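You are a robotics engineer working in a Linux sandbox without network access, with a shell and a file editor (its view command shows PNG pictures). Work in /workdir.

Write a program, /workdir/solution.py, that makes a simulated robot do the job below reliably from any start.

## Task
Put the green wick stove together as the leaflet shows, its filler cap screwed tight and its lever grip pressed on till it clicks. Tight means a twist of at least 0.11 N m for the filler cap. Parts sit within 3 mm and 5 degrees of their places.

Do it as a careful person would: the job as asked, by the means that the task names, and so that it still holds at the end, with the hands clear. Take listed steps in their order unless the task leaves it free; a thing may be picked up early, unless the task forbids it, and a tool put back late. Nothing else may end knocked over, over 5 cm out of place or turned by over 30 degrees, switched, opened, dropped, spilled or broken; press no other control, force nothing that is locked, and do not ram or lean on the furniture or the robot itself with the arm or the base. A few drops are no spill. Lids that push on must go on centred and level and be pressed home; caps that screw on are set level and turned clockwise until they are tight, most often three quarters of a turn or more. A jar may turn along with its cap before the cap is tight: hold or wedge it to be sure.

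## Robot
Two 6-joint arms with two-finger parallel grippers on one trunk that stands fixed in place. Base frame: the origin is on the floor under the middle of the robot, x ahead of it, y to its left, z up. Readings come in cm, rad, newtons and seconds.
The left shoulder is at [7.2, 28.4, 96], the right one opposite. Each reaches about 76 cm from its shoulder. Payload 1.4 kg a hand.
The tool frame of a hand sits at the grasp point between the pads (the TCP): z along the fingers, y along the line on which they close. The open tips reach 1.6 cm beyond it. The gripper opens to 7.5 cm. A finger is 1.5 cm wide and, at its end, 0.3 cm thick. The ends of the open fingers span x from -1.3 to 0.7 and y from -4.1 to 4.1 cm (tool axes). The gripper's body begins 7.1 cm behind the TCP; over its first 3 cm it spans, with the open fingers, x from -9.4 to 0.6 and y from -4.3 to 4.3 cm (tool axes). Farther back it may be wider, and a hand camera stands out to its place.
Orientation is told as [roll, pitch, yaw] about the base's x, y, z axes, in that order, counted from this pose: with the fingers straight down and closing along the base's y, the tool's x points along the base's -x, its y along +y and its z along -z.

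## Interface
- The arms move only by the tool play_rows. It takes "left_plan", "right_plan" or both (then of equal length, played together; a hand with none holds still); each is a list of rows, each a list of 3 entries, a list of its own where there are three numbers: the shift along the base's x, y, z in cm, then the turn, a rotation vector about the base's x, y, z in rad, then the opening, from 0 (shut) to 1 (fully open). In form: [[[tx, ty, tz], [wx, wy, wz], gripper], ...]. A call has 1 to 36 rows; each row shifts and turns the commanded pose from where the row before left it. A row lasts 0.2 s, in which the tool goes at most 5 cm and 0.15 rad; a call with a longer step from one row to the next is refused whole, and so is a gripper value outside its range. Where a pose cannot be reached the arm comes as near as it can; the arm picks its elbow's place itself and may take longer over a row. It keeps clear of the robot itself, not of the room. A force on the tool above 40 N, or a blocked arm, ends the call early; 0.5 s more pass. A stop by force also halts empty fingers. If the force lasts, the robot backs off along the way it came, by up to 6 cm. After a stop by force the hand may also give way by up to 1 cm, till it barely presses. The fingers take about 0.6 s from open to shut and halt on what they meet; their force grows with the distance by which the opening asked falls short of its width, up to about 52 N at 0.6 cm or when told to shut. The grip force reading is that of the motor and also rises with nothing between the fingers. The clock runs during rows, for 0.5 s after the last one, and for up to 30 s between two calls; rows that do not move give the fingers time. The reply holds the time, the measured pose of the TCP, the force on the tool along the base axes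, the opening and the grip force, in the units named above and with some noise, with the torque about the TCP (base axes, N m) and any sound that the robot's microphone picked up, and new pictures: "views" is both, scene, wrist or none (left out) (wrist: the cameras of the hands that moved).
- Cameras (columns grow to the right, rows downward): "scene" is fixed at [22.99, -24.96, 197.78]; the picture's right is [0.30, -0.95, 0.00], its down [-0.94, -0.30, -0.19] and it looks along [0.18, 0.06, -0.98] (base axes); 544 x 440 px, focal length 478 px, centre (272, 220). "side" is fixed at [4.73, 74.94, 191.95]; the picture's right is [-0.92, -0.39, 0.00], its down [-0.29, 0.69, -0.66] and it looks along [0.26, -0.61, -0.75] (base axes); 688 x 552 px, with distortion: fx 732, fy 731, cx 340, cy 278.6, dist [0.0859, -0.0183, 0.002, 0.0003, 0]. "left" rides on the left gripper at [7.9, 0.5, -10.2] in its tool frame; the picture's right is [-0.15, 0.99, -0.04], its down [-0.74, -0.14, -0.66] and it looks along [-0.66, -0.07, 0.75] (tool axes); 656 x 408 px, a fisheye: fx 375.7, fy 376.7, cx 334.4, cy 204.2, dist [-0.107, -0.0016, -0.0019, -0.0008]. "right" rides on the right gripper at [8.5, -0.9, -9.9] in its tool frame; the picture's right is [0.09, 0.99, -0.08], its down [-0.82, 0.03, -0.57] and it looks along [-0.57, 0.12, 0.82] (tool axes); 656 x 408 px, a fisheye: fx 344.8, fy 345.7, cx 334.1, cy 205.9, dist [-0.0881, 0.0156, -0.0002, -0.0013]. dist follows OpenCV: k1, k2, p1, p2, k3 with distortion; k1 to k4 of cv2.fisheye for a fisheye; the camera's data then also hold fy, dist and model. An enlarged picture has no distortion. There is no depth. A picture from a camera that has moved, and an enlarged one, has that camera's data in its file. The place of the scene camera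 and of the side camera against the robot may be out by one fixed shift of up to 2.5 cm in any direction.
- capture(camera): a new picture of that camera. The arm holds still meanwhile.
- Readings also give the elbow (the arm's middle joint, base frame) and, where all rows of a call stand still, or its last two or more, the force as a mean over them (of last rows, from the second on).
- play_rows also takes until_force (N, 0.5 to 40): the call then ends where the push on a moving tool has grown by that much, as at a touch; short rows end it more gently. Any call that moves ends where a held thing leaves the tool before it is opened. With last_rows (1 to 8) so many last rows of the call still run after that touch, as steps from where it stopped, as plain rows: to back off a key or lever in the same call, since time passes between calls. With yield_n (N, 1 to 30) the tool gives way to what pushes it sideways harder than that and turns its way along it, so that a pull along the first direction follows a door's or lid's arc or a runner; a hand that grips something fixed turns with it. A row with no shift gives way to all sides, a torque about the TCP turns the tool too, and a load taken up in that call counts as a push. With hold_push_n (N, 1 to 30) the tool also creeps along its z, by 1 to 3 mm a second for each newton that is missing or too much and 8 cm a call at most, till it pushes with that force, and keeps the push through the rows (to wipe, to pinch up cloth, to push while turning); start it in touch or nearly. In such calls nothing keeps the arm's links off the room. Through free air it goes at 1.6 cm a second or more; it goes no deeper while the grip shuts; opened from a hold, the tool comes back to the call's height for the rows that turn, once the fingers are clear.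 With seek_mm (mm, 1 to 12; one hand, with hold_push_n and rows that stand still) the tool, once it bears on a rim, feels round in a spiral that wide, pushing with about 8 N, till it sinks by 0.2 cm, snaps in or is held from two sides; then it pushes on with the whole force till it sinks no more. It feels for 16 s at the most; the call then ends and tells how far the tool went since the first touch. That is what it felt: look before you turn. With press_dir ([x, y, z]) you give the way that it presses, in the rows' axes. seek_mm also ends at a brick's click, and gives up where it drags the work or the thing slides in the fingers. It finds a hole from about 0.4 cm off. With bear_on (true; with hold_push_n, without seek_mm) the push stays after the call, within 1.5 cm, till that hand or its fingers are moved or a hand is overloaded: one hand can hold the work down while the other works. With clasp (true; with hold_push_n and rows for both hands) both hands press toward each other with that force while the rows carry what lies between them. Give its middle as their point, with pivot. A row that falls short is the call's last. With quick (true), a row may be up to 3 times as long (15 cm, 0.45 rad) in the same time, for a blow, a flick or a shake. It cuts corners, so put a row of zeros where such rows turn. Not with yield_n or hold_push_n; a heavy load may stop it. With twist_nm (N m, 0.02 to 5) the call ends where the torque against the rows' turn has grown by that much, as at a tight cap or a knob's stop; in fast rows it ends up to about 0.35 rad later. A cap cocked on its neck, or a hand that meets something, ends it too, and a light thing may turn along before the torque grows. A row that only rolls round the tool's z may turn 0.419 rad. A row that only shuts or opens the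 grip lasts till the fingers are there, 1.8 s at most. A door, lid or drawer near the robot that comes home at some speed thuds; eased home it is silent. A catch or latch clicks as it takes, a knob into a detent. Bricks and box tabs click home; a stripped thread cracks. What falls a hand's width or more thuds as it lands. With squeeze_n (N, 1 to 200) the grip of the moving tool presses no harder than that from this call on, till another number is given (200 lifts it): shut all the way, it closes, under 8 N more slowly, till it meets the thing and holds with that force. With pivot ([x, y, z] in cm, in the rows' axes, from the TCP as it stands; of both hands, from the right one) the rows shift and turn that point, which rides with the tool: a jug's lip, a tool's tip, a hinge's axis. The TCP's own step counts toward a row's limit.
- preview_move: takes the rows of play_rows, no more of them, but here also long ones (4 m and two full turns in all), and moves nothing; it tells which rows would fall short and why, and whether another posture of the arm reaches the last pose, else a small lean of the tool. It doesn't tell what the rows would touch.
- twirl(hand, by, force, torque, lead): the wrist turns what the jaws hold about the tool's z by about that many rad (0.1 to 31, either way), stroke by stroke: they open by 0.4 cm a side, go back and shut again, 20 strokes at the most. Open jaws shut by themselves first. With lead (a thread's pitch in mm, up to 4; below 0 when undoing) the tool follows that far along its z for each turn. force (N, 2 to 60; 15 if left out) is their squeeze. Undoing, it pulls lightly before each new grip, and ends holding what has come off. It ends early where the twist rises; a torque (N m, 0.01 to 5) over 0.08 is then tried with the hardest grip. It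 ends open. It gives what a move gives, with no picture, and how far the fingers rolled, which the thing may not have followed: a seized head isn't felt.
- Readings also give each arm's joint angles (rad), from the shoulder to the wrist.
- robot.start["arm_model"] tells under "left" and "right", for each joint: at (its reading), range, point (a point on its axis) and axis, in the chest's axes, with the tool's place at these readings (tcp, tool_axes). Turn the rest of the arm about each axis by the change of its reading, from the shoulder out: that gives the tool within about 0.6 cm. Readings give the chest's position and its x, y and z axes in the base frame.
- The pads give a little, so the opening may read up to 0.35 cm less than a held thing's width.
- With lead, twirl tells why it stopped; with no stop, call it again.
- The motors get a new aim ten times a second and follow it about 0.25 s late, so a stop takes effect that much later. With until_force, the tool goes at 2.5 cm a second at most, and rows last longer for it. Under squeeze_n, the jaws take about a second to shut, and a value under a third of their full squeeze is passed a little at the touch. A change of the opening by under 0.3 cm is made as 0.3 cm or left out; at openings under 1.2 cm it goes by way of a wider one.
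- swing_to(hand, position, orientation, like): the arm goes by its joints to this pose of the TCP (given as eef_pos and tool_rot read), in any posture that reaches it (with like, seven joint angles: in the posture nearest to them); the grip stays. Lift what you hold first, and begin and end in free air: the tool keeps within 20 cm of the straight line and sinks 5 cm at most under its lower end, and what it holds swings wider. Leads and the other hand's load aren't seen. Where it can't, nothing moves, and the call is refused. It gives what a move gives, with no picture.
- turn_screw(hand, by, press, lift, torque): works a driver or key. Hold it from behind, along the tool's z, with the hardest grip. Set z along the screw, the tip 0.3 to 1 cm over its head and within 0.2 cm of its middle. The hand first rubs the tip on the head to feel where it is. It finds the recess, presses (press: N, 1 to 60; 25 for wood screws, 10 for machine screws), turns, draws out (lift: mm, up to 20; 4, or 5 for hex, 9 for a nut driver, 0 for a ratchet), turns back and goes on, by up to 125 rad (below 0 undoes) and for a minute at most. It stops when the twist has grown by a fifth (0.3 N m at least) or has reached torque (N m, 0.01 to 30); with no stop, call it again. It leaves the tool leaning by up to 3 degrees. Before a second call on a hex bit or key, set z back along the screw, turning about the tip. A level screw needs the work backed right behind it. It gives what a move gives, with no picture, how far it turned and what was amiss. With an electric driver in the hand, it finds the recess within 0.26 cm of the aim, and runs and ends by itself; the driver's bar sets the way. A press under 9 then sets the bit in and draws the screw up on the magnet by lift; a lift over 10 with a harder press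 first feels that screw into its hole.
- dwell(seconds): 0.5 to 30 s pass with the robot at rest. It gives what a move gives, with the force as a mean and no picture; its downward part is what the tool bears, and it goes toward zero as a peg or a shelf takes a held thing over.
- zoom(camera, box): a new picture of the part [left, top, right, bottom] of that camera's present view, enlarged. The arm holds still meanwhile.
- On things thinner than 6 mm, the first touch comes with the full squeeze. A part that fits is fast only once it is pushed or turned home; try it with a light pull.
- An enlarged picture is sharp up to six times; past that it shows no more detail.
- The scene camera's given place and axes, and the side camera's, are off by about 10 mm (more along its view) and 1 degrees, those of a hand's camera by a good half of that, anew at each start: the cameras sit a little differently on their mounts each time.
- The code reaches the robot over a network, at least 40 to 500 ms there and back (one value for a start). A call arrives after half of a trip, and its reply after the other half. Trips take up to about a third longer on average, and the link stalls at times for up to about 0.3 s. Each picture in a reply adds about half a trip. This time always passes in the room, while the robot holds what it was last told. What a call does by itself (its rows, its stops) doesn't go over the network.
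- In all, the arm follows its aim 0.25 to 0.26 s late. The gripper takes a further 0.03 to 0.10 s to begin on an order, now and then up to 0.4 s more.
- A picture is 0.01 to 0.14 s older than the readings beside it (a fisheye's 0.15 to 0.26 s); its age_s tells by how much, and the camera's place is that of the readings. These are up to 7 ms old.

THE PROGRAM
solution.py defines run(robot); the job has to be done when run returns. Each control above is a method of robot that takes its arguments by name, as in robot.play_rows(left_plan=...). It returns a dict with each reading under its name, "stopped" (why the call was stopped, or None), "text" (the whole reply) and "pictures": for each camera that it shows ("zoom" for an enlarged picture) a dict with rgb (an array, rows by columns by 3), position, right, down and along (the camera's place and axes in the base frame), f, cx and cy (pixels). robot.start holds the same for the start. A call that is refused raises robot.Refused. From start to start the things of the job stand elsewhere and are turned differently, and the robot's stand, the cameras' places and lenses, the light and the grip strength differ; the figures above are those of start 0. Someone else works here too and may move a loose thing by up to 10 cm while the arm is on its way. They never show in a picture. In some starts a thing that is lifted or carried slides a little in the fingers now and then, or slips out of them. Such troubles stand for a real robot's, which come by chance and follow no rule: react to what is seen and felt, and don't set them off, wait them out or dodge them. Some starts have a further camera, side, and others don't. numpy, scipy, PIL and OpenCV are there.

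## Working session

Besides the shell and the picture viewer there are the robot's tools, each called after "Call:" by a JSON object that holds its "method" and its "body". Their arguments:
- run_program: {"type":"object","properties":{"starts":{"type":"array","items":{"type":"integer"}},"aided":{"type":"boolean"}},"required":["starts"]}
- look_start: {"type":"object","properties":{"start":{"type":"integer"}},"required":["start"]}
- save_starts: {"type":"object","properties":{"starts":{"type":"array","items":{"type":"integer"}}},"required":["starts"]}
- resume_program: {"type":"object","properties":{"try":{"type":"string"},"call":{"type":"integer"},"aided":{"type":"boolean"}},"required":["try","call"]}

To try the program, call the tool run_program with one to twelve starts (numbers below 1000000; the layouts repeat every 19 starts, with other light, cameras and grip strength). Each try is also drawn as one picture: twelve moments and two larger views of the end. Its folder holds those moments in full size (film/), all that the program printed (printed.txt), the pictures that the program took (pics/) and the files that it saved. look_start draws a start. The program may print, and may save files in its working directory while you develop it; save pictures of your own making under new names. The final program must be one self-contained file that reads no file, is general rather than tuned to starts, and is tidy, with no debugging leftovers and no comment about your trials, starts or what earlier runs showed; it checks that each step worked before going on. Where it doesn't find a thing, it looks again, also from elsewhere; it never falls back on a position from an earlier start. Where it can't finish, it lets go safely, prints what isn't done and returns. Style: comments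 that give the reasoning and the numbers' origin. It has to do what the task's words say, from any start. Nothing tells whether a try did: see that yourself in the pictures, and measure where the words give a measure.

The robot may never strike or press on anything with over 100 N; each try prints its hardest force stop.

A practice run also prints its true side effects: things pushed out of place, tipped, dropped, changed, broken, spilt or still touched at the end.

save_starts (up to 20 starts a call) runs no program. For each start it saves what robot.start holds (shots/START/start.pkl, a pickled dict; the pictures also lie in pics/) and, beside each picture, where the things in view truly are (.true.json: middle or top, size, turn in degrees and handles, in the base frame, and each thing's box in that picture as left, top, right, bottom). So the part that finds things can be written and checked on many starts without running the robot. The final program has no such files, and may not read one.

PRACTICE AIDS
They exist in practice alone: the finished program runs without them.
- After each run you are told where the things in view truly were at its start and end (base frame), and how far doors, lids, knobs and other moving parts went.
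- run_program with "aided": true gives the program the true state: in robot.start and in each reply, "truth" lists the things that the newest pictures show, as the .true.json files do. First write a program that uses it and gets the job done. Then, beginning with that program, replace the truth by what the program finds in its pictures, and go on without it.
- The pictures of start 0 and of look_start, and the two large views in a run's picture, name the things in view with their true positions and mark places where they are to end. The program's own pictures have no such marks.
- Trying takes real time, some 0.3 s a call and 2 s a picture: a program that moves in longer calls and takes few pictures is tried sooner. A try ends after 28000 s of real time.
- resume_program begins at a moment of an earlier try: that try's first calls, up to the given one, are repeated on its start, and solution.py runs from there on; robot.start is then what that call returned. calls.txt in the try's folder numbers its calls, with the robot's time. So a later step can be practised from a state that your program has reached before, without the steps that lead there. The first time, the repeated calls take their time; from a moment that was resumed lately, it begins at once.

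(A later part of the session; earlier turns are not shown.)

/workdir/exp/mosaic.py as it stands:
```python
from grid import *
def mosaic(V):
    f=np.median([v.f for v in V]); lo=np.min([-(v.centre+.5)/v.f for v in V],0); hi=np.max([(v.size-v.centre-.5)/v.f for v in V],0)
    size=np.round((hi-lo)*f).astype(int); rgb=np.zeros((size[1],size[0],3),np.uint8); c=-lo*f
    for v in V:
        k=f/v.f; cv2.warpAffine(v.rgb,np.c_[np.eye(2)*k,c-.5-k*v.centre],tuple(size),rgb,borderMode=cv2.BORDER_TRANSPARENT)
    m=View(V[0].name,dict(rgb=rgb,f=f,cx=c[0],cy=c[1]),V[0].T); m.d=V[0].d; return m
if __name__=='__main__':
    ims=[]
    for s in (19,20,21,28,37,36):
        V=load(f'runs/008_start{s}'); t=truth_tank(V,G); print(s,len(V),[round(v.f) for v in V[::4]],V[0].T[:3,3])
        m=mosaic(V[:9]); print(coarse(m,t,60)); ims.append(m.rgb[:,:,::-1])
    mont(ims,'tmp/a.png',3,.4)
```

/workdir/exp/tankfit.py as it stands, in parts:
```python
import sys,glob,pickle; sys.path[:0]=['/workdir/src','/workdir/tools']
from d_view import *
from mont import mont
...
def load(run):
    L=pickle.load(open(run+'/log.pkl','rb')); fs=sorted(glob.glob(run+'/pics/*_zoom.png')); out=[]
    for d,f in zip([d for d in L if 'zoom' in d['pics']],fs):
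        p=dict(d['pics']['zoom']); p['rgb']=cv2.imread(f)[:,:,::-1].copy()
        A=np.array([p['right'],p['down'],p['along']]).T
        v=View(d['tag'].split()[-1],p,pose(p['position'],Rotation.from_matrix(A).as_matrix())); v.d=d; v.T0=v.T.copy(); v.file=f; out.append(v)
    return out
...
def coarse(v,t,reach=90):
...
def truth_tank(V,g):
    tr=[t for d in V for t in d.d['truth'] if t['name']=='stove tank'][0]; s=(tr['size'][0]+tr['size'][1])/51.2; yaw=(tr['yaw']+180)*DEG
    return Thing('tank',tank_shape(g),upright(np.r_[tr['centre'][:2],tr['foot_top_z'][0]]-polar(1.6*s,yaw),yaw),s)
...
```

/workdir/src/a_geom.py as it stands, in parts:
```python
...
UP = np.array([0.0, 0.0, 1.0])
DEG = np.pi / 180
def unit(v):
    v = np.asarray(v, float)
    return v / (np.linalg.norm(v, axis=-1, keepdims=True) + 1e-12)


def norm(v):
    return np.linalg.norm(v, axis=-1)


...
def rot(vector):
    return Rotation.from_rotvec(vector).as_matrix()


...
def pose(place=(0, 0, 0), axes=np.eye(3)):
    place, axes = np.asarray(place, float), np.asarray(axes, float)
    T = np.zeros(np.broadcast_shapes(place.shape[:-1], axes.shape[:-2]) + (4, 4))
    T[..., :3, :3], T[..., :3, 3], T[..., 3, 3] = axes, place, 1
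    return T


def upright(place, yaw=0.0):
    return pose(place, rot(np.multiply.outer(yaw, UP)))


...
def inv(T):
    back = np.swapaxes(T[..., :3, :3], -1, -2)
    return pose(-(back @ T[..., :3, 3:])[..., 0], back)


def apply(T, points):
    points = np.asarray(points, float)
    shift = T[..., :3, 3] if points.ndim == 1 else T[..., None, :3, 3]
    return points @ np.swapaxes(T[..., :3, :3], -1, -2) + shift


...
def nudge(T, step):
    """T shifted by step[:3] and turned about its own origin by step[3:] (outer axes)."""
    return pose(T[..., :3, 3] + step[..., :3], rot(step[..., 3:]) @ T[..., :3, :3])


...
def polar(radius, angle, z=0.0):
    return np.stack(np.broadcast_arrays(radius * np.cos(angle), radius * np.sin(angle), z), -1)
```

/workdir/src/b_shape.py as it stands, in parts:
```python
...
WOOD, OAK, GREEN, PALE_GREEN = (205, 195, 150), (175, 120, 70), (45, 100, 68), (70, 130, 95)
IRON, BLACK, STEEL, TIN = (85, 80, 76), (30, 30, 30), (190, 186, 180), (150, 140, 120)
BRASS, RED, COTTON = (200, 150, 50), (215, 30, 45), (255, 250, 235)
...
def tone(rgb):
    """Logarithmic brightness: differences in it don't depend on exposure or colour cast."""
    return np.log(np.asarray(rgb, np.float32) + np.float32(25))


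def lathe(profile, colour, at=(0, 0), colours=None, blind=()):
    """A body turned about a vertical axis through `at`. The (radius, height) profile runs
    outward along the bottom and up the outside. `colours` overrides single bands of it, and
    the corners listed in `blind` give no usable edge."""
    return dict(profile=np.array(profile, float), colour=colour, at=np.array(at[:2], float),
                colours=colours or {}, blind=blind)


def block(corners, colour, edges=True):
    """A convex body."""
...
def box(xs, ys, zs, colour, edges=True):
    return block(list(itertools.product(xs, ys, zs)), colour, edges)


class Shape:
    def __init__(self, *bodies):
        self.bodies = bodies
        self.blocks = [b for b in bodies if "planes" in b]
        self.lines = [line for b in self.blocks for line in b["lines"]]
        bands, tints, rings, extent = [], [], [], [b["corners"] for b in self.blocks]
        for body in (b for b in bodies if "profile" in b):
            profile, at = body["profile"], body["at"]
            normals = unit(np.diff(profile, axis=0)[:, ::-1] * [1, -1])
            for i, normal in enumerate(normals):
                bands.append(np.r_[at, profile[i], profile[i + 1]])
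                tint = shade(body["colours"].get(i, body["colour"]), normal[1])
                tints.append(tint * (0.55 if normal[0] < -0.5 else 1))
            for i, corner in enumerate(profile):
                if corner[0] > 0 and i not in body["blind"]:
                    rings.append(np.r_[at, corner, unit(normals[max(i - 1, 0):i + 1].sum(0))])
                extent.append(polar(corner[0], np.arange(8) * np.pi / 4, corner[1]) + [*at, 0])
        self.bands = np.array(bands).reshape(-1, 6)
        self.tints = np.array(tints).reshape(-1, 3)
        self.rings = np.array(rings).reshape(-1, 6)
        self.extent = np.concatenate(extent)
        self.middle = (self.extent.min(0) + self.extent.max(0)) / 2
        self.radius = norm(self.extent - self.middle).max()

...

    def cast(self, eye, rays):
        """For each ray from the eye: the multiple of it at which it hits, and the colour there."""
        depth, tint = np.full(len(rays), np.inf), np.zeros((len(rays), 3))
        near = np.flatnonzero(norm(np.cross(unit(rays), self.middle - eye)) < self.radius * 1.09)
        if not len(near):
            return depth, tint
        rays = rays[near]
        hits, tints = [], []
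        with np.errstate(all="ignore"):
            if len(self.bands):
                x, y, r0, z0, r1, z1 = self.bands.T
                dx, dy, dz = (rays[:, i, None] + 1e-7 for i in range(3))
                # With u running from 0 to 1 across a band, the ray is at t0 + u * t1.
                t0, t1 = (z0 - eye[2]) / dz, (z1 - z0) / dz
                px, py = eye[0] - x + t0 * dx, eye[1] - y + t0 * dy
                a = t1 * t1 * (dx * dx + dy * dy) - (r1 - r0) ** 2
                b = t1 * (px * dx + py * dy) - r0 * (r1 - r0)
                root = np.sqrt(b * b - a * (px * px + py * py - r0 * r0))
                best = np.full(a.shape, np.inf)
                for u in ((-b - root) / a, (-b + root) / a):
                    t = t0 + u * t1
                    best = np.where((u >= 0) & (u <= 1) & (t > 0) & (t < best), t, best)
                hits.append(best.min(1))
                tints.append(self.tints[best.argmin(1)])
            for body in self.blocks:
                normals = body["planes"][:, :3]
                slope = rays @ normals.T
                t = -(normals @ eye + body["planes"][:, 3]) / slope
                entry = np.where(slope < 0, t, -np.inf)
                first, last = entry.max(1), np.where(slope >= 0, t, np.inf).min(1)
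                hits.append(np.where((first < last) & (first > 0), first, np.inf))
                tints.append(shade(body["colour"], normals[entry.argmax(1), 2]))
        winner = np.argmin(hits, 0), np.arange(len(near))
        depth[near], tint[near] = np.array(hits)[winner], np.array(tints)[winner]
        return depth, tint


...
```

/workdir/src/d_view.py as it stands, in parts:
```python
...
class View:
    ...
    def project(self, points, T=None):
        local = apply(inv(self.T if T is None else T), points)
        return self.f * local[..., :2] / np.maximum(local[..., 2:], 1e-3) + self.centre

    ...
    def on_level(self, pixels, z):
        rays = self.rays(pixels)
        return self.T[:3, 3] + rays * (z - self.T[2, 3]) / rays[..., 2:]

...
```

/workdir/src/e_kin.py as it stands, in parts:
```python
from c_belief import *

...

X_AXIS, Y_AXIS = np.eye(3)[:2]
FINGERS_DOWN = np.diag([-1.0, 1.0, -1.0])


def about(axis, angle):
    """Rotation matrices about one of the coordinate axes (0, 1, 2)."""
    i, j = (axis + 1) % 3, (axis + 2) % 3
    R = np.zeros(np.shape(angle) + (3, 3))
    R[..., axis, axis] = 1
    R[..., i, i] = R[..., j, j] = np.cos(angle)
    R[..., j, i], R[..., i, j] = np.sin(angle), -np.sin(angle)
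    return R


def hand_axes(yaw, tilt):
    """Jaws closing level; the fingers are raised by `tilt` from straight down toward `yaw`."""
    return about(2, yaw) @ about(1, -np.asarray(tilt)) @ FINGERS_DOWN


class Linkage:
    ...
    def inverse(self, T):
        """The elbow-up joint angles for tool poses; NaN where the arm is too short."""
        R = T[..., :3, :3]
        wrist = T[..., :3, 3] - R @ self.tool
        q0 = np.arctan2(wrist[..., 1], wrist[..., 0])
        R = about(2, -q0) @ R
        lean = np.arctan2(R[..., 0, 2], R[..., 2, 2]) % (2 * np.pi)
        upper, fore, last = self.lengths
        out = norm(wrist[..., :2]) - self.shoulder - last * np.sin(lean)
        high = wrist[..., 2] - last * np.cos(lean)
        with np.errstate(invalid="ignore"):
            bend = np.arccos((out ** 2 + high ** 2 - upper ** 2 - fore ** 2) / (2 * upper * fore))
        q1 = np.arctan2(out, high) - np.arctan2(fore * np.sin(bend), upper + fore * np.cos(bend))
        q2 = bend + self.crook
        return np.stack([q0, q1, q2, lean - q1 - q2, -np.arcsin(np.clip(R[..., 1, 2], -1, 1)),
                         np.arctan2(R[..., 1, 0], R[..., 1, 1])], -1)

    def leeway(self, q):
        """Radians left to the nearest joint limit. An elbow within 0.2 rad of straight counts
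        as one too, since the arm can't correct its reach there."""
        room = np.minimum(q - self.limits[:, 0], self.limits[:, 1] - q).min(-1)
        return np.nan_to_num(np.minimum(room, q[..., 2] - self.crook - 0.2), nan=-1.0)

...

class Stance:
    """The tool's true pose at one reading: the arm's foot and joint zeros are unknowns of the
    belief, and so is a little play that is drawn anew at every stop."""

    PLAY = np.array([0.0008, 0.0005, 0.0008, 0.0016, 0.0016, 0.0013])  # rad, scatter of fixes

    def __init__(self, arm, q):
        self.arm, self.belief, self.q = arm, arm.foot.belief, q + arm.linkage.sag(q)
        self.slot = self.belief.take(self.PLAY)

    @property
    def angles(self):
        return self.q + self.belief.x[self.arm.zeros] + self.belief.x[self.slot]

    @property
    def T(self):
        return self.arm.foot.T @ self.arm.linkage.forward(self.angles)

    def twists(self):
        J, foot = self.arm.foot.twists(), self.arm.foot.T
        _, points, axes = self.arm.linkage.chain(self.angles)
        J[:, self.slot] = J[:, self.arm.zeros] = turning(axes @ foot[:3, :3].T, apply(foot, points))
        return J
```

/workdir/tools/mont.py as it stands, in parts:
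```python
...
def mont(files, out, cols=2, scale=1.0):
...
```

View /workdir/tmp/a.png

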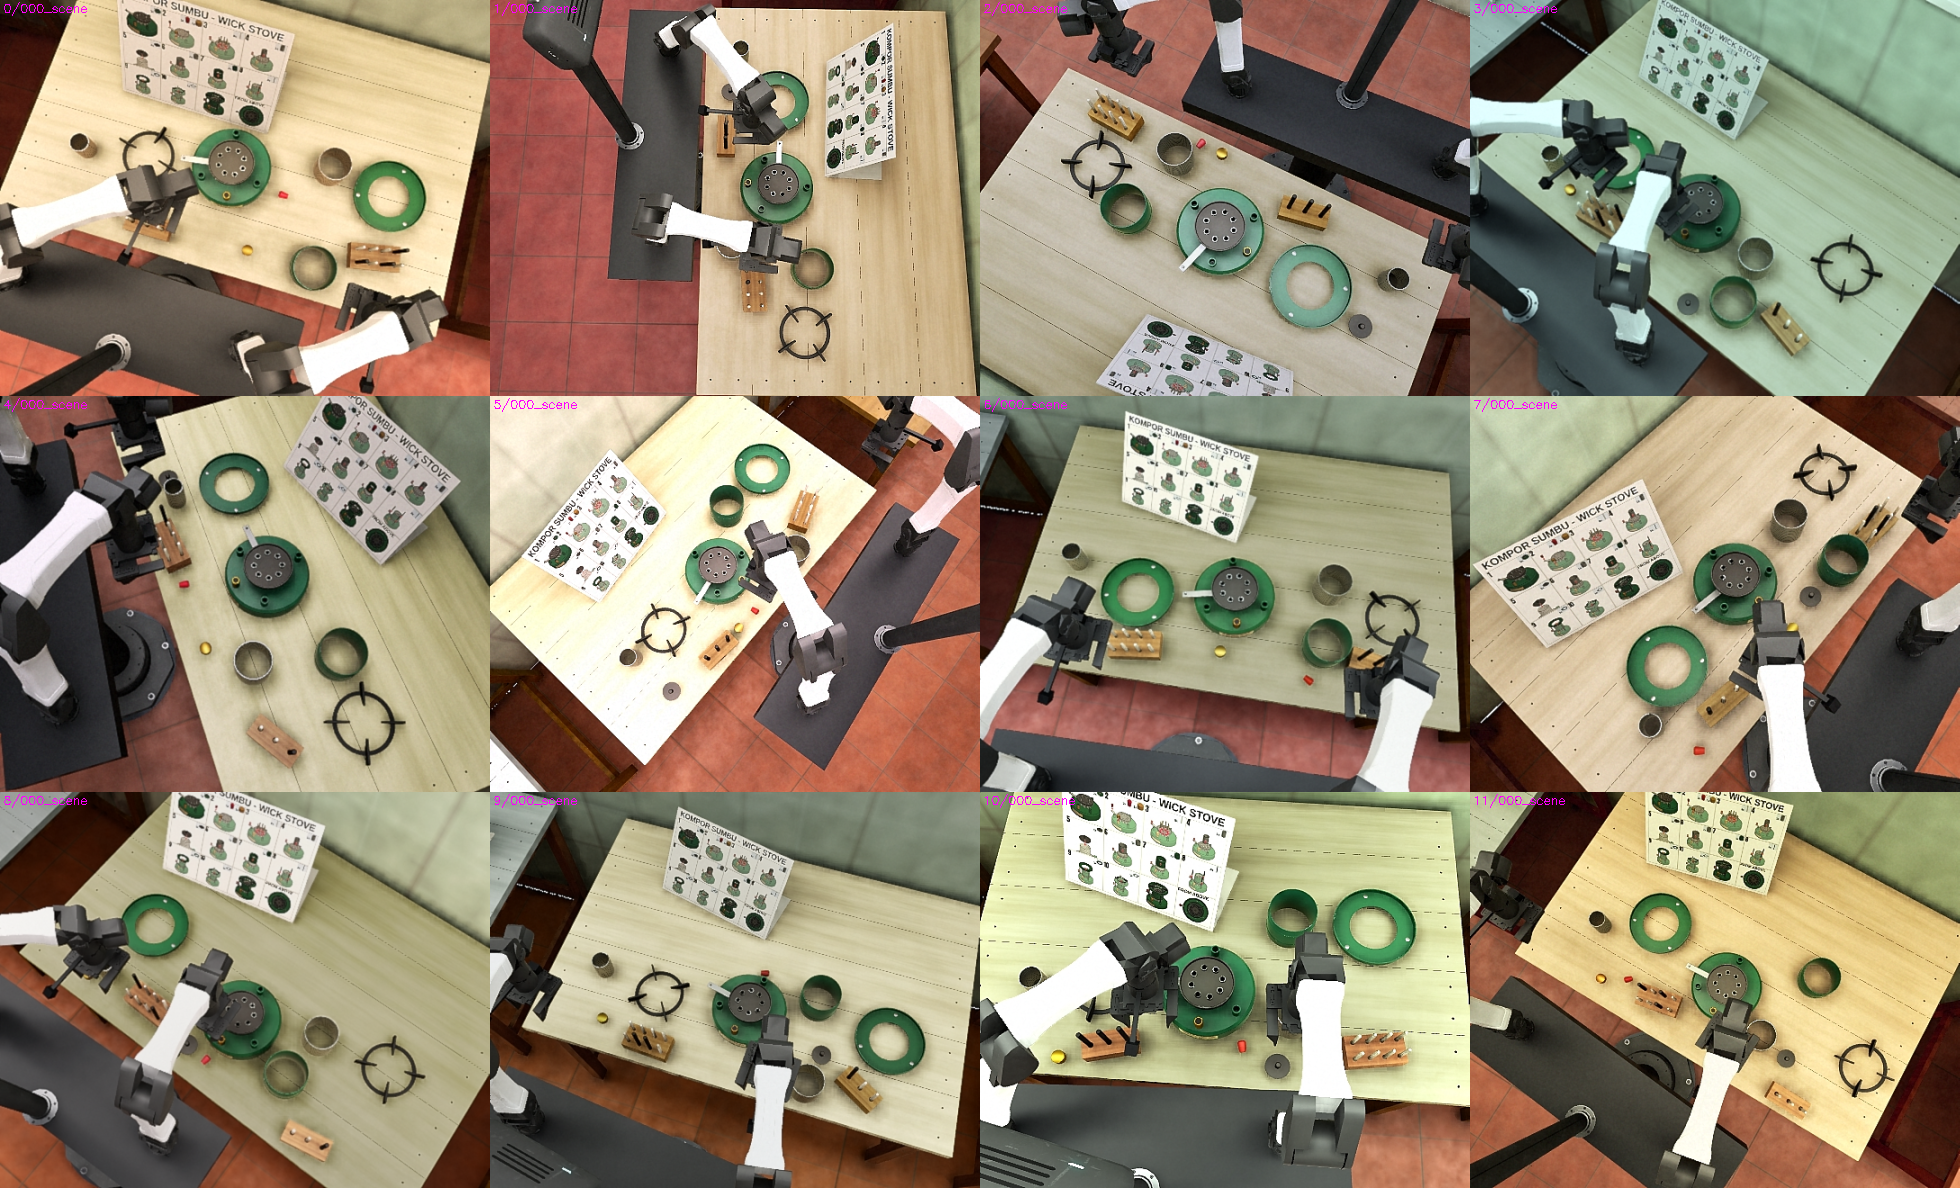

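```bash
cd /workdir && rm tmp/a.png; python3 exp/mosaic.py
```

```text
19 18 [1765, 1765, 1765, 2122, 2141] [ -1.   -49.7  225.32]
0.9871043376318874
20 18 [1661, 1660, 1661, 1860, 1876] [  3.71 -20.95 191.72]
0.9791666666666666
21 18 [1181, 1181, 1181, 1451, 1458] [ 62.43 -29.51 194.37]
0.9763872491145218
28 18 [1377, 1377, 1377, 1524, 1534] [ 28.3  -25.   188.16]
0.9896670493685419
37 18 [1038, 1038, 1038, 2267, 2279] [  7.14 -44.45 189.57]
0.9810366624525917
36 18 [1333, 1333, 1333, 1504, 1518] [ 25.34   6.97 190.7 ]
0.9815028901734104
```

View /workdir/tmp/a.png

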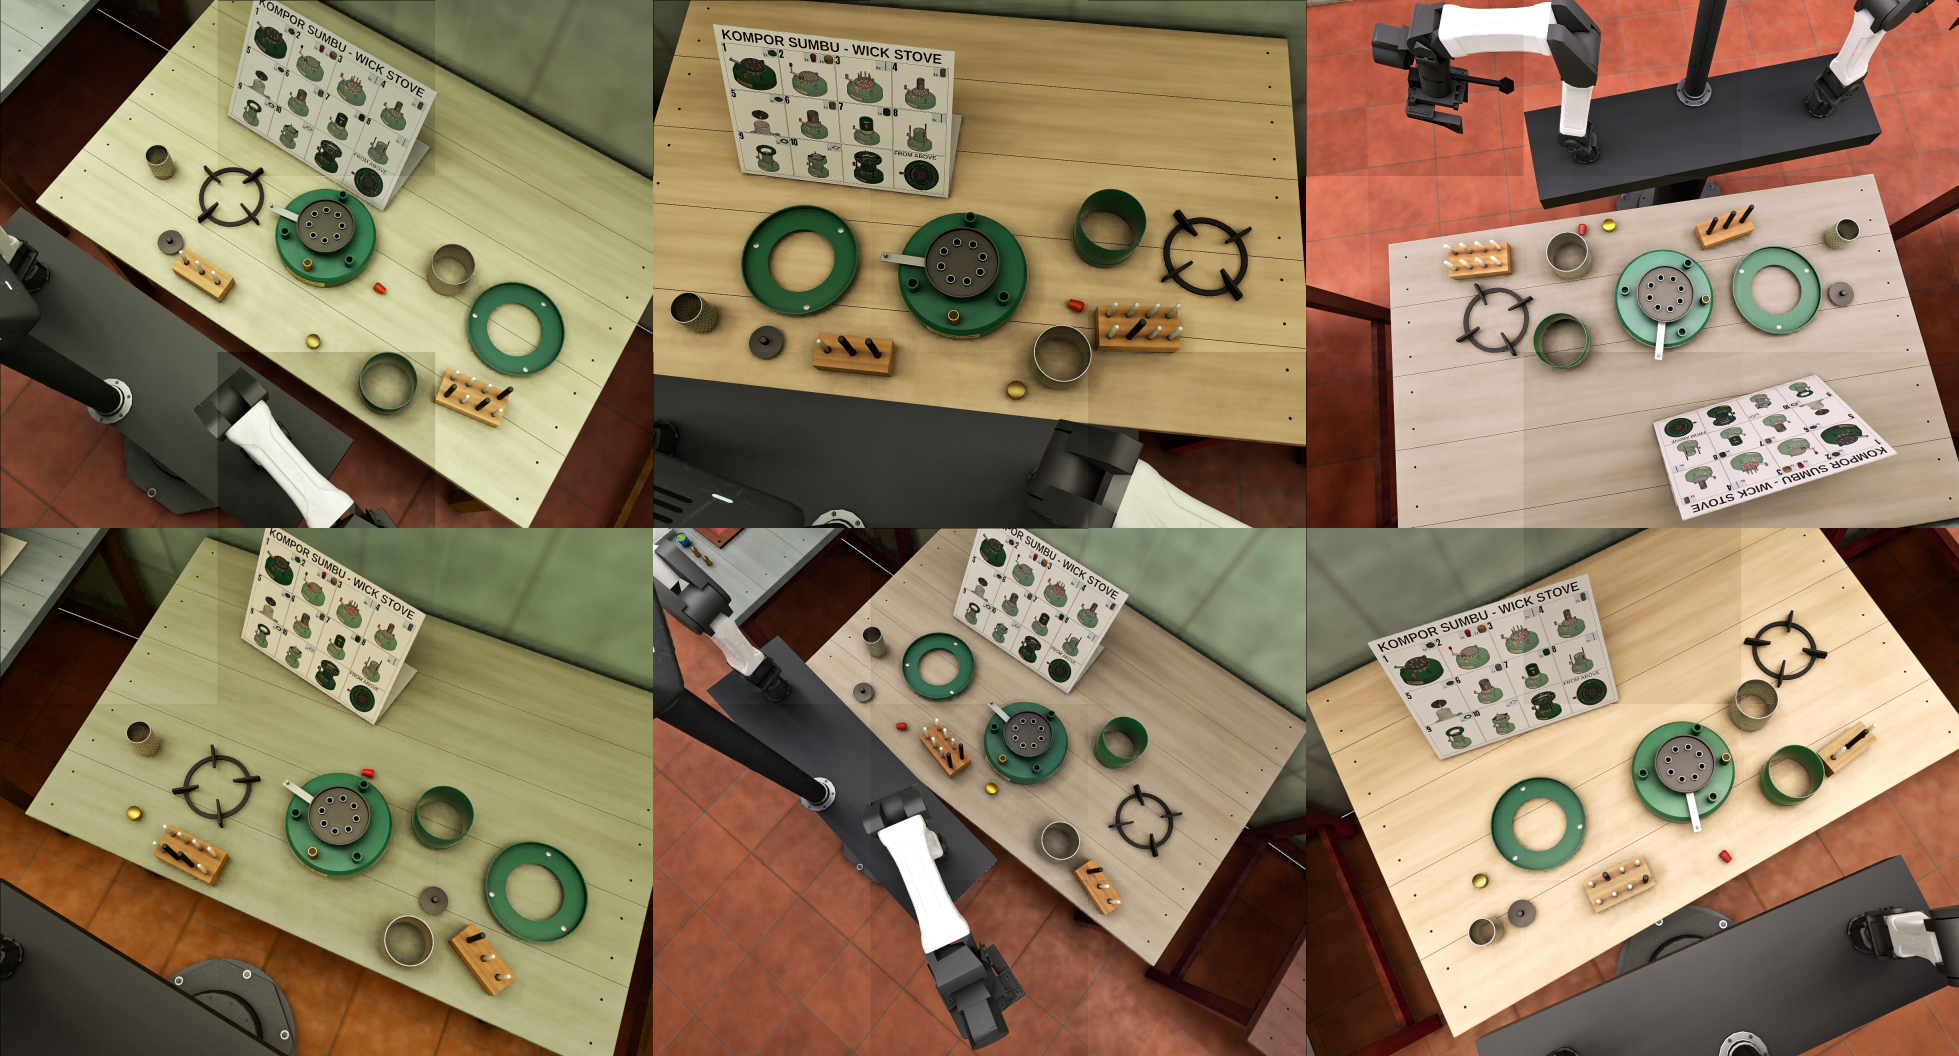

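```bash
cd /workdir && cat > exp/leaf2.py <<'E'
from mosaic import *
C={20:((653,0),[(741,172),(949,198),(955,52),(713,25)],[(961,115)]),21:((1306,0),[(1817,375),(1653,422),(1682,519),(1896,454)],[]),36:((1306,528),[(1441,760),(1618,699),(1587,574),(1368,643)],[])}
ims=[]
for s,(o,c,ex) in C.items():
    V=load(f'runs/008_start{s}'); t=truth_tank(V,G); m=mosaic(V[:9]); coarse(m,t,60); Z=t.T[2,3]; px=(np.array(c)-o)/.4
    def cor(x): return apply(upright([x[0],x[1],Z],x[2]),[(0,x[3],0),(0,-x[3],0),(x[4],-x[3],x[5]),(x[4],x[3],x[5])])
    r=least_squares(lambda x:(m.project(cor(x))-px).ravel(),[60,10,0,20,14,24]); x=r.x; T=upright([x[0],x[1],Z],x[2]); print(s,t.scale,x,r.fun.std(),[apply(inv(T),m.on_level((np.array(e)-o)/.4,Z)) for e in ex])
    H=cv2.getPerspectiveTransform(np.float32(px),np.float32([(0,640),(800,640),(800,0),(0,0)])); ims.append(cv2.warpPerspective(m.rgb[:,:,::-1].copy(),H,(800,640),flags=cv2.INTER_CUBIC))
    if s==21:
        for z in(85,87,89): print(z,m.on_level((np.array([(1524,113),(1540,190),(1881,131),(1863,55),(1693,93)])-o)/.4,z).round(1).tolist())
        print('table',m.on_level((np.array([(1389,245),(1873,175),(1399,527)])-o)/.4,Z))
    if s==20: print('table',m.on_level((np.array([(692,1),(1286,40),(1305,445)])-o)/.4,Z))
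mont(ims[:2],'tmp/a.png',2)
E
python3 exp/leaf2.py; ls runs/002_start0/pics/*zoom.png runs/004_start2/pics/*zoom.png | wc -l
```

```text
20 0.970703125 [58.246 12.985 -0.017 20.76  14.828 25.373] 0.7082589183463109 [array([ 18.777, -20.538,   0.   ])]
table [[ 98.41   54.282  73.1  ]
 [103.247 -74.771  73.1  ]
 [ 18.628 -74.723  73.1  ]]
21 1.0 [71.338 -6.548  0.065 20.733 15.    24.622] 0.2154264958182045 []
85 [[-8.0, -43.9, 85.0], [13.5, -43.1, 85.0], [15.0, 43.5, 85.0], [-7.0, 46.0, 85.0], [-5.0, -0.4, 85.0]]
87 [[-6.7, -43.6, 87.0], [14.4, -42.9, 87.0], [15.9, 42.1, 87.0], [-5.7, 44.6, 87.0], [-3.8, -1.0, 87.0]]
89 [[-5.4, -43.4, 89.0], [15.3, -42.7, 89.0], [16.8, 40.8, 89.0], [-4.4, 43.2, 89.0], [-2.5, -1.5, 89.0]]
table [[ 16.129 -85.16   74.7  ]
 [ 22.628  44.215  74.7  ]
 [ 83.211 -88.404  74.7  ]]
36 0.9296875 [73.137 14.262 -0.052 21.308 15.151 26.476] 0.9376045816957207 []
12ls: cannot access 'runs/004_start2/pics/*zoom.png': No such file or directory
```

View /workdir/tmp/a.png

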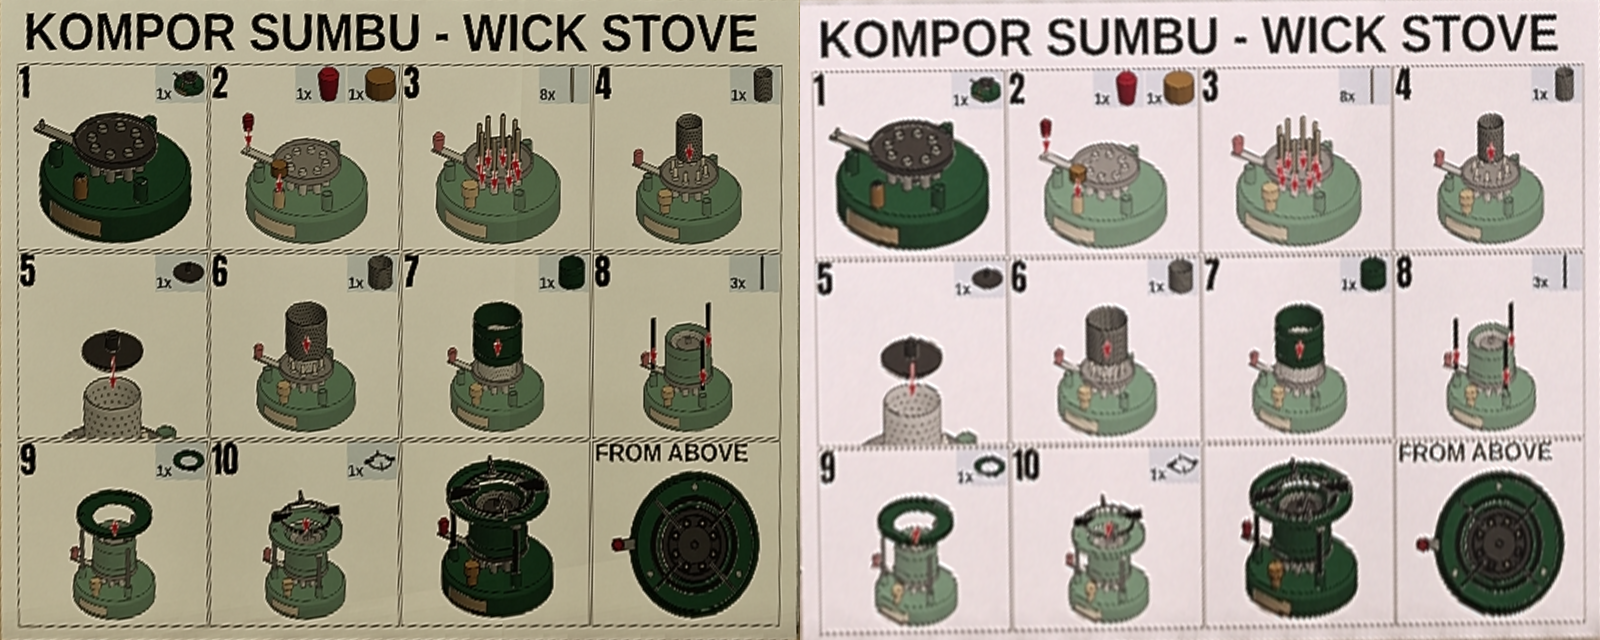

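```bash
cd /workdir
mkdir -p old && cp -r src old/src_ctx1 && python3 - <<'E'
import re
p='/workdir/src/b_shape.py'; s=open(p).read()
s=s.replace('''        return depth, tint


class Thing:''','''        return depth, tint

    def distance(self, points):
        """How far points are from the surface (below zero only inside a block)."""
        x, y, r0, z0, r1, z1 = self.bands.T
        r = np.hypot(points[:, 0, None] - x, points[:, 1, None] - y) - r0
        z, dr, dz = points[:, 2, None] - z0, r1 - r0, z1 - z0
        u = np.clip((r * dr + z * dz) / (dr * dr + dz * dz), 0, 1)
        nearest = np.sqrt(np.min((r - u * dr) ** 2 + (z - u * dz) ** 2, 1, initial=np.inf))
        for planes in (body["planes"] for body in self.blocks):
            nearest = np.minimum(nearest, np.max(points @ planes[:, :3].T + planes[:, 3], 1))
        return nearest

    def skin(self, gap):
        """Points about `gap` apart on the turned surfaces and along the blocks' edges."""
        def spaced(a, b):
            return np.linspace(a, b, int(norm(np.subtract(b, a)) / gap) + 2)

        circles = {(x, y, *place) for x, y, r0, z0, r1, z1 in self.bands
                   for place in spaced((r0, z0), (r1, z1))}
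        return np.concatenate([circle(r, int(2 * np.pi * r / gap) + 3, z) + [x, y, 0]
                               for x, y, r, z in sorted(circles)]
                              + [spaced(a, b) for a, b, _ in self.lines])


class Thing:''')
s=s.replace('''    def cast(self, eye, rays):
        return self.shape.cast(self.own(eye), rays @ self.T[:3, :3] / self.scale)
''','''    def placed(self, T):
        return Thing(self.name, self.shape, T, self.scale)

    def nudged(self, step):
        """Shifted by step[:3], turned by step[3:6] and scaled up by step[6]."""
        return Thing(self.name, self.shape, nudge(self.T, step[:6]), self.scale + step[6])

    def cast(self, eye, rays):
        return self.shape.cast(self.own(eye), rays @ self.T[:3, :3] / self.scale)

    def distance(self, points):
        return self.shape.distance(self.own(points)) * self.scale
''')
s+='''

def clearance(things, centres, radii, enough):
    """The free space round each set of balls (the last axis but one), up to `enough`."""
    flat = centres.reshape(-1, 3)
    radii = np.broadcast_to(radii, centres.shape[:-1]).ravel()
    free = np.full(len(flat), float(enough))
    for thing in things:
        low, high = (f(thing.at(thing.shape.extent), 0) for f in (np.min, np.max))
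        outside = np.maximum(low - flat, flat - high).max(1) - 0.08 * thing.radius
        near = np.flatnonzero(outside - radii < enough)
        free[near] = np.minimum(free[near], thing.distance(flat[near]) - radii[near])
    return free.reshape(centres.shape[:-1]).min(-1)
'''
s=s.replace("extent.append(polar(corner[0], np.arange(8) * np.pi / 4, corner[1]) + [*at, 0])","extent.append(circle(corner[0], 8, corner[1]) + [*at, 0])")
open(p,'w').write(s)
p='/workdir/src/a_geom.py'; s=open(p).read()
s+='''

def circle(radius, count, z=0.0, first=0.0):
    return polar(radius, first + np.arange(count) * 2 * np.pi / count, z)


def bearing(vector):
    return np.arctan2(vector[..., 1], vector[..., 0])


def about(axis, angle):
    """Rotation matrices about one of the coordinate axes (0, 1, 2)."""
    i, j = (axis + 1) % 3, (axis + 2) % 3
    R = np.zeros(np.shape(angle) + (3, 3))
    R[..., axis, axis] = 1
    R[..., i, i] = R[..., j, j] = np.cos(angle)
    R[..., j, i], R[..., i, j] = np.sin(angle), -np.sin(angle)
    return R
'''
s=s.replace("    return pose(place, rot(np.multiply.outer(yaw, UP)))","    return pose(place, about(2, yaw))")
open(p,'w').write(s)
E
cat > src/c_belief.py <<'E'
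from b_shape import *

# ---------------------------------------------------------------------------
# What is known, and how well: one Kalman filter over all poses and calibrations
# ---------------------------------------------------------------------------


class Belief:
    """A Gaussian over unknowns that come in slots of six numbers."""

    SLOTS = 42  # 24 things, 2 fixed cameras, 4 for each arm, the table, the scale and spares

    def __init__(self):
        self.x = np.zeros(6 * self.SLOTS)
        self.P = np.zeros((len(self.x), len(self.x)))
        self.used = 0

    def take(self, doubt):
        slot = slice(self.used, self.used + 6)
        self.used += 6
        self.P[slot, slot] = doubt
        return slot

    def fade(self, slot, keep, doubt):
        """Keep that share of what is known of a slot, and fill up with fresh doubt."""
        self.x[slot] *= keep
        self.P[slot] *= keep
        self.P[:, slot] *= keep
        self.P[slot, slot] += (1 - keep ** 2) * doubt


def spread(cm, rad, centre=(0, 0, 0)):
    """The covariance of a pose that may be shifted by `cm` and turned by `rad` (one number, or
    one for each axis) about a centre that is given from its origin."""
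    lever = np.eye(6)
    lever[:3, 3:] = np.cross(centre, np.eye(3)).T
    root = lever * np.r_[np.broadcast_to(cm, 3), np.broadcast_to(rad, 3)]
    return root @ root.T


def turning(axes, centre):
    """Twists (motion of the world's origin, rotation) of turns about axes through a centre."""
    return np.concatenate([np.cross(centre, axes), axes], -1).T


class Frame:
    """A pose on a parent frame: a first guess, nudged by one slot of the belief."""

    def __init__(self, belief, parent, guess, doubt):
        self.belief, self.parent, self.guess = belief, parent, guess
        self.slot = belief.take(doubt)

    @property
    def local(self):
        return nudge(self.guess, self.belief.x[self.slot])

    @property
    def T(self):
        return self.local if self.parent is None else self.parent.T @ self.local

    def twists(self):
        """How the pose moves with each number of the belief."""
        if self.parent is None:
            J, outer = np.zeros((6, len(self.belief.x))), np.eye(4)
        else:
            J, outer = self.parent.twists(), self.parent.T
        J[:3, self.slot][:, :3] = outer[:3, :3]
        J[:, self.slot][:, 3:] = turning(outer[:3, :3].T, (outer @ self.local)[:3, 3])
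        return J

    def put(self, parent, T, doubt):
        """Start afresh from the pose T in the room, as a child of another frame."""
        self.parent, self.guess = parent, inv(parent.T) @ T
        self.belief.fade(self.slot, 0, doubt)

    def loosen(self, doubt):
        self.guess = self.local
        self.belief.x[self.slot] = 0
        self.belief.P[self.slot, self.slot] += doubt
E
cat > src/d_view.py <<'E'
from c_belief import *

# ---------------------------------------------------------------------------
# Pictures, and fitting shapes to the edges in them
# ---------------------------------------------------------------------------


class View:
    """An enlarged picture (they have no distortion) with its camera's pose T."""

    def __init__(self, name, picture, T):
        self.name, self.rgb, self.T = name, picture["rgb"], T
        self.f = picture["f"]
        # The camera's data count from the picture's corner, OpenCV from the first pixel's middle.
        self.centre = np.array([picture["cx"], picture["cy"]]) - 0.5
        self.size = np.array(self.rgb.shape[1::-1])
        self.blurred = {}

    def project(self, points):
        local = (points - self.T[:3, 3]) @ self.T[:3, :3]
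        return self.f * local[..., :2] / np.maximum(local[..., 2:], 1e-3) + self.centre

    def rays(self, pixels):
        flat = (np.asarray(pixels, float) - self.centre) / self.f
        return np.concatenate([flat, np.ones(flat.shape[:-1] + (1,))], -1) @ self.T[:3, :3].T

    def detail(self, place):
        """Pixels to the cm at that place."""
        return self.f / norm(place - self.T[:3, 3])

    def inside(self, pixels, margin=3):
        return np.all((pixels > margin) & (pixels < self.size - 1 - margin), -1)

    def colours(self, pixels, blur):
        level = round(2 * np.log2(blur))
        if level not in self.blurred:
            self.blurred[level] = cv2.GaussianBlur(np.float32(self.rgb), (0, 0), 2 ** (level / 2))
        return cv2.remap(self.blurred[level], np.float32(pixels), None, cv2.INTER_LINEAR,
                         borderMode=cv2.BORDER_REPLICATE)


class Outline:
    """The edges of a thing that a view should show, with the contrast to expect between the
    places `width` pixels to either side of each."""

    def __init__(self, view, thing, others, width=1.0, most=600):
        self.view, self.thing, self.width = view, thing, width
        eye, axes, scene = view.T[:3, 3], thing.T[:3, :3], [thing, *others]
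        edges = thing.shape.edges(thing.own(eye), 6 / view.detail(thing.middle))
        own, along, out = edges
        use = np.flatnonzero(view.inside(view.project(thing.at(own))))
        self.share = len(use) / len(own)
        own, along, out = (column[thinned(use, 2 * most)] for column in edges)
        points = thing.at(own)
        seen = cast(scene, eye, points + 0.015 * out @ axes.T - eye)[0] > 1
        self.share *= seen.sum() / max(len(seen), 1)
        own, along, out, points = own[seen], along[seen], out[seen], points[seen]
        pixels = view.project(points)
        across = unit(view.project(points + 0.01 * along @ axes.T) - pixels)[:, ::-1] * [1, -1]
        sides = np.concatenate([pixels - width * across, pixels + width * across])
        before, after = np.split(tone(cast(scene, eye, view.rays(sides))[1]), 2)
        use = thinned(np.flatnonzero(norm(after - before) > 0.08), most)
        self.own, self.out, self.across = own[use], out[use], across[use]
        self.contrast = (after - before)[use]

    def __len__(self):
        return len(self.own)

    def slopes(self):
        """Pixels by which each point moves across its edge with the eight numbers of a step:
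        shift, turn, scale, and a swelling that stands for blur and for errors of the shape."""
        points = self.thing.at(self.own)[:, None]
        lever = points - self.thing.T[:3, 3]
        motions = np.concatenate([np.eye(3) + 0 * lever, np.cross(np.eye(3), lever),
                                  lever / self.thing.scale,
                                  self.out[:, None] @ self.thing.T[:3, :3].T], 1)
        flow = (self.view.project(points + 1e-4 * motions) - self.view.project(points)) / 1e-4
        return np.einsum("nki,ni->nk", flow, self.across)

    def strength(self, before, after, rows=slice(None)):
        """From 0 to 1: how well the colours on two sides of a place suit each edge."""
        step, expected = tone(after) - tone(before), self.contrast[rows]
        size = np.sqrt(np.einsum("...i,...i", step, step)) + 1e-6
        agreement = np.einsum("nki,ni->nk", step, np.float32(unit(expected))) / size
        # A weak expected contrast may be reversed by shadows and reflections; a strong one not.
        floor = np.clip(1.0 - norm(expected) / 0.9, 0.0, 0.6)
        return size / (size + 0.15) * np.clip(2 * agreement, floor[:, None], 1)

    def search(self, reach):
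        """The best edge within `reach` pixels of each point: its offset and its strength."""
        pixels = self.view.project(self.thing.at(self.own))
        stride = max(0.5, reach / 12)
        offsets = np.arange(-14, 15) * stride
        colours = self.view.colours(pixels[:, None] + offsets[:, None] * self.across[:, None],
                                    0.7 if reach < 10 else 1.4)
        slope = norm(colours[:, 2:] - colours[:, :-2])
        strength = self.strength(colours[:, :-4], colours[:, 4:])
        left, middle, right = slope[:, :-2], slope[:, 1:-1], slope[:, 2:]
        offsets = offsets[2:-2]
        strength *= (middle >= left) & (middle > right) & (np.abs(offsets) <= reach)
        best = np.arange(len(pixels)), np.argmax(strength * np.exp(-(offsets / reach) ** 2), 1)
        fraction = (right - left)[best] / (2 * (2 * middle - left - right)[best] + 1e-6)
        return offsets[best[1]] + np.clip(fraction, -0.5, 0.5) * stride, strength[best]

    def scores(self, poses, most):
        """The mean strength of so many of the edges, for each of many trial poses."""
        rows = thinned(np.arange(len(self)), most)
        pixels = self.view.project(apply(poses, self.own[rows] * self.thing.scale)).swapaxes(0, 1)
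        aside = self.across[rows, None] * self.width
        before, after = (self.view.colours(pixels + k * aside, self.width / 2) for k in (-1, 1))
        return np.mean(self.strength(before, after, rows) * self.view.inside(pixels, 0), 0)


def thinned(items, most):
    return items[np.linspace(0, len(items) - 1, min(len(items), most)).astype(int)]


SCATTER = np.random.default_rng(0).normal(size=(1200, 8)) * (np.arange(1200) > 0)[:, None]


def rough_step(view, thing, others, doubt):
    """Try poses scattered as the doubt allows, then ever closer round the best of them."""
    variances, axes = np.linalg.eigh(doubt)
    root = axes * np.sqrt(np.maximum(variances, 0))
    outline = Outline(view, thing, others, most=100)
    pixels = np.sqrt(np.mean(norm(outline.slopes() @ root) ** 2))
    best = np.zeros(8)
    for size in 1.5 / 3.0 ** np.arange(4):
        outline = Outline(view, thing.nudged(root @ best), others,
                          np.clip(size * pixels / 7, 1.5, 12), most=100)
        if size * pixels < 2.5 or len(outline) < 8:
            break
        trials = best + size * SCATTER
        scores = outline.scores(nudge(thing.T, (trials @ root.T)[:, :6]), 100)
        best = trials[np.argmax(scores - 0.001 * norm(trials) ** 2)]
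    return root @ best


class Fit:
    """A thing drawn onto the edges of one view, from a first step and within a prior doubt.
    The picture's own cost of a step s is s @ information @ s - 2 * pull @ s."""

    def __init__(self, view, thing, others, doubt, step, reaches):
        self.support = self.count = 0
        # Edges are found to half a pixel; shapes are true to about 0.15 mm.
        variance = 0.5 ** 2 + (0.015 * view.detail(thing.middle)) ** 2
        for turn, reach in enumerate(reaches):
            if turn in (0, len(reaches) - 2):
                outline = Outline(view, thing.nudged(step), others)
                if len(outline) < 10:
                    return
            offsets, strength = outline.search(reach)
            J = outline.slopes()
            offsets = offsets + J[:, :7] @ step[:7]
            for _ in range(4):
                weight = strength * (strength > 0.25)
                weight = weight / (1 + ((offsets - J @ step) / (0.4 * reach)) ** 2) ** 2
                # Neighbouring points err alike: all of them count as 25 at the most.
                weight *= min(0.5, 25 / (weight.sum() + 1e-9)) / variance
                self.information, self.pull = (J.T * weight) @ J, (J.T * weight) @ offsets
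                step = self.best_step(doubt)
            outline.thing = thing.nudged(step)
        self.step, self.thing, self.outline = step, outline.thing, outline
        self.count, self.support = len(outline), np.mean(outline.search(2.0)[1] > 0.33)

    def best_step(self, doubt):
        return doubt @ np.linalg.solve(self.information @ doubt + np.eye(8), self.pull)

    def surprise(self, doubt):
        """Twice the negative log likelihood of the picture under a doubt, less a constant."""
        return (np.linalg.slogdet(self.information @ doubt + np.eye(8))[1]
                - self.pull @ self.best_step(doubt))
E
python3 - <<'E'
p='/workdir/src/e_kin.py'; s=open(p).read()
s=s.replace("from c_belief import *","from d_view import *")
a=s.index("def about("); b=s.index("def hand_axes"); s=s[:a]+s[b:]
s=s.replace("X_AXIS, Y_AXIS = np.eye(3)[:2]\n","")
s=s[:s.index("\n\nclass Stance")]
s=s.replace('''"""The elbow-up joint angles for tool poses; NaN where the arm is too short."""''','''"""The elbow-up joint angles for tool poses; a straight elbow where they are too far."""''')
s=s.replace('''        with np.errstate(invalid="ignore"):
            bend = np.arccos((out ** 2 + high ** 2 - upper ** 2 - fore ** 2) / (2 * upper * fore))
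''','''        cosine = (out ** 2 + high ** 2 - upper ** 2 - fore ** 2) / (2 * upper * fore)
        bend = np.arccos(np.clip(cosine, -1, 1))
''')
s=s.replace("return np.nan_to_num(np.minimum(room, q[..., 2] - self.crook - 0.2), nan=-1.0)","return np.minimum(room, q[..., 2] - self.crook - 0.2)")
open(p,'w').write(s)
E
sed -i "s#'/workdir/src'#'/workdir/old/src_ctx1'#" exp/tankfit.py
cat > src/f_parts.py <<'E'
from e_kin import *

# ---------------------------------------------------------------------------
# The stove's parts and what else stands about. The sizes were measured in close-up pictures and
# hold for a tank 24 cm across; one common scale for them all is found at each start. Every
# origin is the middle of the underside, and the tank's x points along its lever.
# ---------------------------------------------------------------------------

TUBES = circle(3.8, 8, 0.5, 22.5 * DEG)  # where the wicks' feet end up
SOCKETS = circle(9.5, 3, 5.5, 30 * DEG)  # and the posts'
NECK, PIN = np.array([0, 9.6, 8.8]), np.array([14.2, 0, 8.2])  # their tops
PLATE = 9.42  # the floor of the burner plate


def rod(radius, length, colour):
    return Shape(lathe([(0, 0), (radius - 0.16, 0), (radius, 0.3), (radius, length - 0.3),
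                        (radius - 0.16, length), (0, length)], colour))


def sleeve(inner, outer, height, colour, rim):
    return Shape(lathe([(inner, 0), (outer, 0), (outer, height), (inner, height), (inner, 0)],
                       colour, colours={2: rim}, blind=(0, 4)))


def fin(angle):
    side = [(7.0, 0), (10.4, 0), (10.4, 2.75), (4.0, 2.75), (4.0, 2.0)]
    return block([about(2, angle) @ [r, y, z] for r, z in side for y in (-0.28, 0.28)], BLACK)


SHAPES = {
    "tank": Shape(
        lathe([(11.935, 0), (11.935, 4.72), (11.29, 5.49), (0, 5.49)], GREEN, blind=(0,)),
        lathe([(0, 9.0), (6.69, 9.0), (6.69, 10.2), (6.43, 10.2), (6.43, PLATE), (0, PLATE)],
              IRON, colours={1: BLACK, 3: BLACK}),
        lathe([(0.955, 5.49), (0.955, 8.8), (0.79, 8.8), (0, 8.8)], BRASS, NECK, {2: IRON}),
        lathe([(0.35, 6.8), (0.35, 8.0), (0.25, 8.2), (0, 8.2)], STEEL, PIN, blind=(1,)),
        box((3, 15.2), (-0.85, 0.85), (6.5, 6.8), STEEL),
        *[lathe([(0.75, PLATE), (0.75, 10.2), (0.6, 10.2), (0.6, 9.43), (0, 9.43)], IRON, at,
                {1: STEEL, 3: BLACK}, blind=(3,)) for at in TUBES],
        *[lathe([(0.75, 5.49), (0.75, 9.0)], IRON, at, blind=(0, 1)) for at in TUBES],
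        *[lathe([(1.04, 5.49), (1.04, 8.5), (0.78, 8.5), (0.78, 5.5), (0, 5.5)], GREEN, at,
                {1: PALE_GREEN, 3: BLACK}, blind=(3,)) for at in SOCKETS]),
    "grip": Shape(lathe([(0, 0.01), (0.49, 0.01), (0.79, 0), (1.09, 2.4), (0.79, 2.8), (0, 2.8)],
                        RED, colours={0: BLACK})),
    "cap": Shape(lathe([(0, 0), (1.58, 0), (1.58, 1.9), (0, 1.9)], BRASS)),
    "wick": rod(0.45, 11.0, COTTON),
    "narrow sleeve": sleeve(2.7, 2.84, 8.0, TIN, COTTON),
    "spreader": Shape(lathe([(0, 0.8), (3.1, 0.8), (3.1, 1.04), (0.7, 1.24), (0.7, 2.64),
                             (0.5, 2.87), (0, 2.87)], IRON, colours={3: BLACK}),
                      lathe([(0, 0), (2.4, 0), (2.4, 0.8)], IRON, blind=(2,))),
    "wide sleeve": sleeve(4.78, 4.93, 9.0, TIN, COTTON),
    "shield": sleeve(5.95, 6.1, 10.0, GREEN, PALE_GREEN),
    "post": rod(0.59, 14.5, BLACK),
    "ring": Shape(lathe([(6.38, 1.4), (11.02, 1.4), (11.02, 2.9), (10.76, 2.9), (10.76, 1.8),
                         (6.38, 1.8), (6.38, 1.4)], GREEN, colours={2: PALE_GREEN}, blind=(6,)),
                  *[lathe([(0.59, 1.8), (0, 1.9)], STEEL, at) for at in SOCKETS],
                  *[lathe([(0, 0), (1.05, 0), (1.05, 1.4)], GREEN, at, blind=(2,))
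                    for at in SOCKETS]),
    "stand": Shape(lathe([(7.0, 0), (8.1, 0), (8.1, 0.6), (7.0, 0.6), (7.0, 0)], BLACK,
                         blind=(4,)), *[fin((45 + 90 * k) * DEG) for k in range(4)]),
    "long rack": Shape(box((-7.25, 7.25), (-3.75, 3.75), (0, 4.5), OAK)),
    "short rack": Shape(box((-6.75, 6.75), (-3, 3), (0, 4.5), OAK)),
    "leaflet": Shape(block([(x + thick, y, z) for x, z in ((0, 0), (15.4, 26.1))
                            for y in (-21.5, 21.5) for thick in (0, 0.1)], PAPER)),
}
RACK_HOLES = {
    "long rack": [(x, y, 0.6) for x in (-5.4, -1.8, 1.8, 5.4) for y in (-2.0, 2.0)],
    "short rack": [(x, 0, 0.6) for x in (-4.5, 0, 4.5)],
}
# How often a shape repeats in a full turn about its z; the others are round.
SYMMETRY = {"tank": 1, "leaflet": 1, "long rack": 2, "short rack": 2, "ring": 3, "stand": 4}
E
sed -i 's/^BRASS, RED, COTTON = .*/BRASS, RED, COTTON, PAPER = (200, 150, 50), (215, 30, 45), (255, 250, 235), (235, 230, 220)/' src/b_shape.py
python3 - <<'E'
import sys; sys.path[:0]=['/workdir/exp']
from mosaic import *
ims=[]
for s,c in((20,(58.2+7,13)),):
    pass
import glob
for s in (19,20,21,28,37,36):
    V=load(f'runs/008_start{s}'); t=truth_tank(V,G); m=mosaic(V[9:]); ims.append(cv2.resize(m.rgb[:,:,::-1],(650,520),interpolation=cv2.INTER_AREA))
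mont(ims,'tmp/a.png',3,.8)
E
```

```text
(no output)
```

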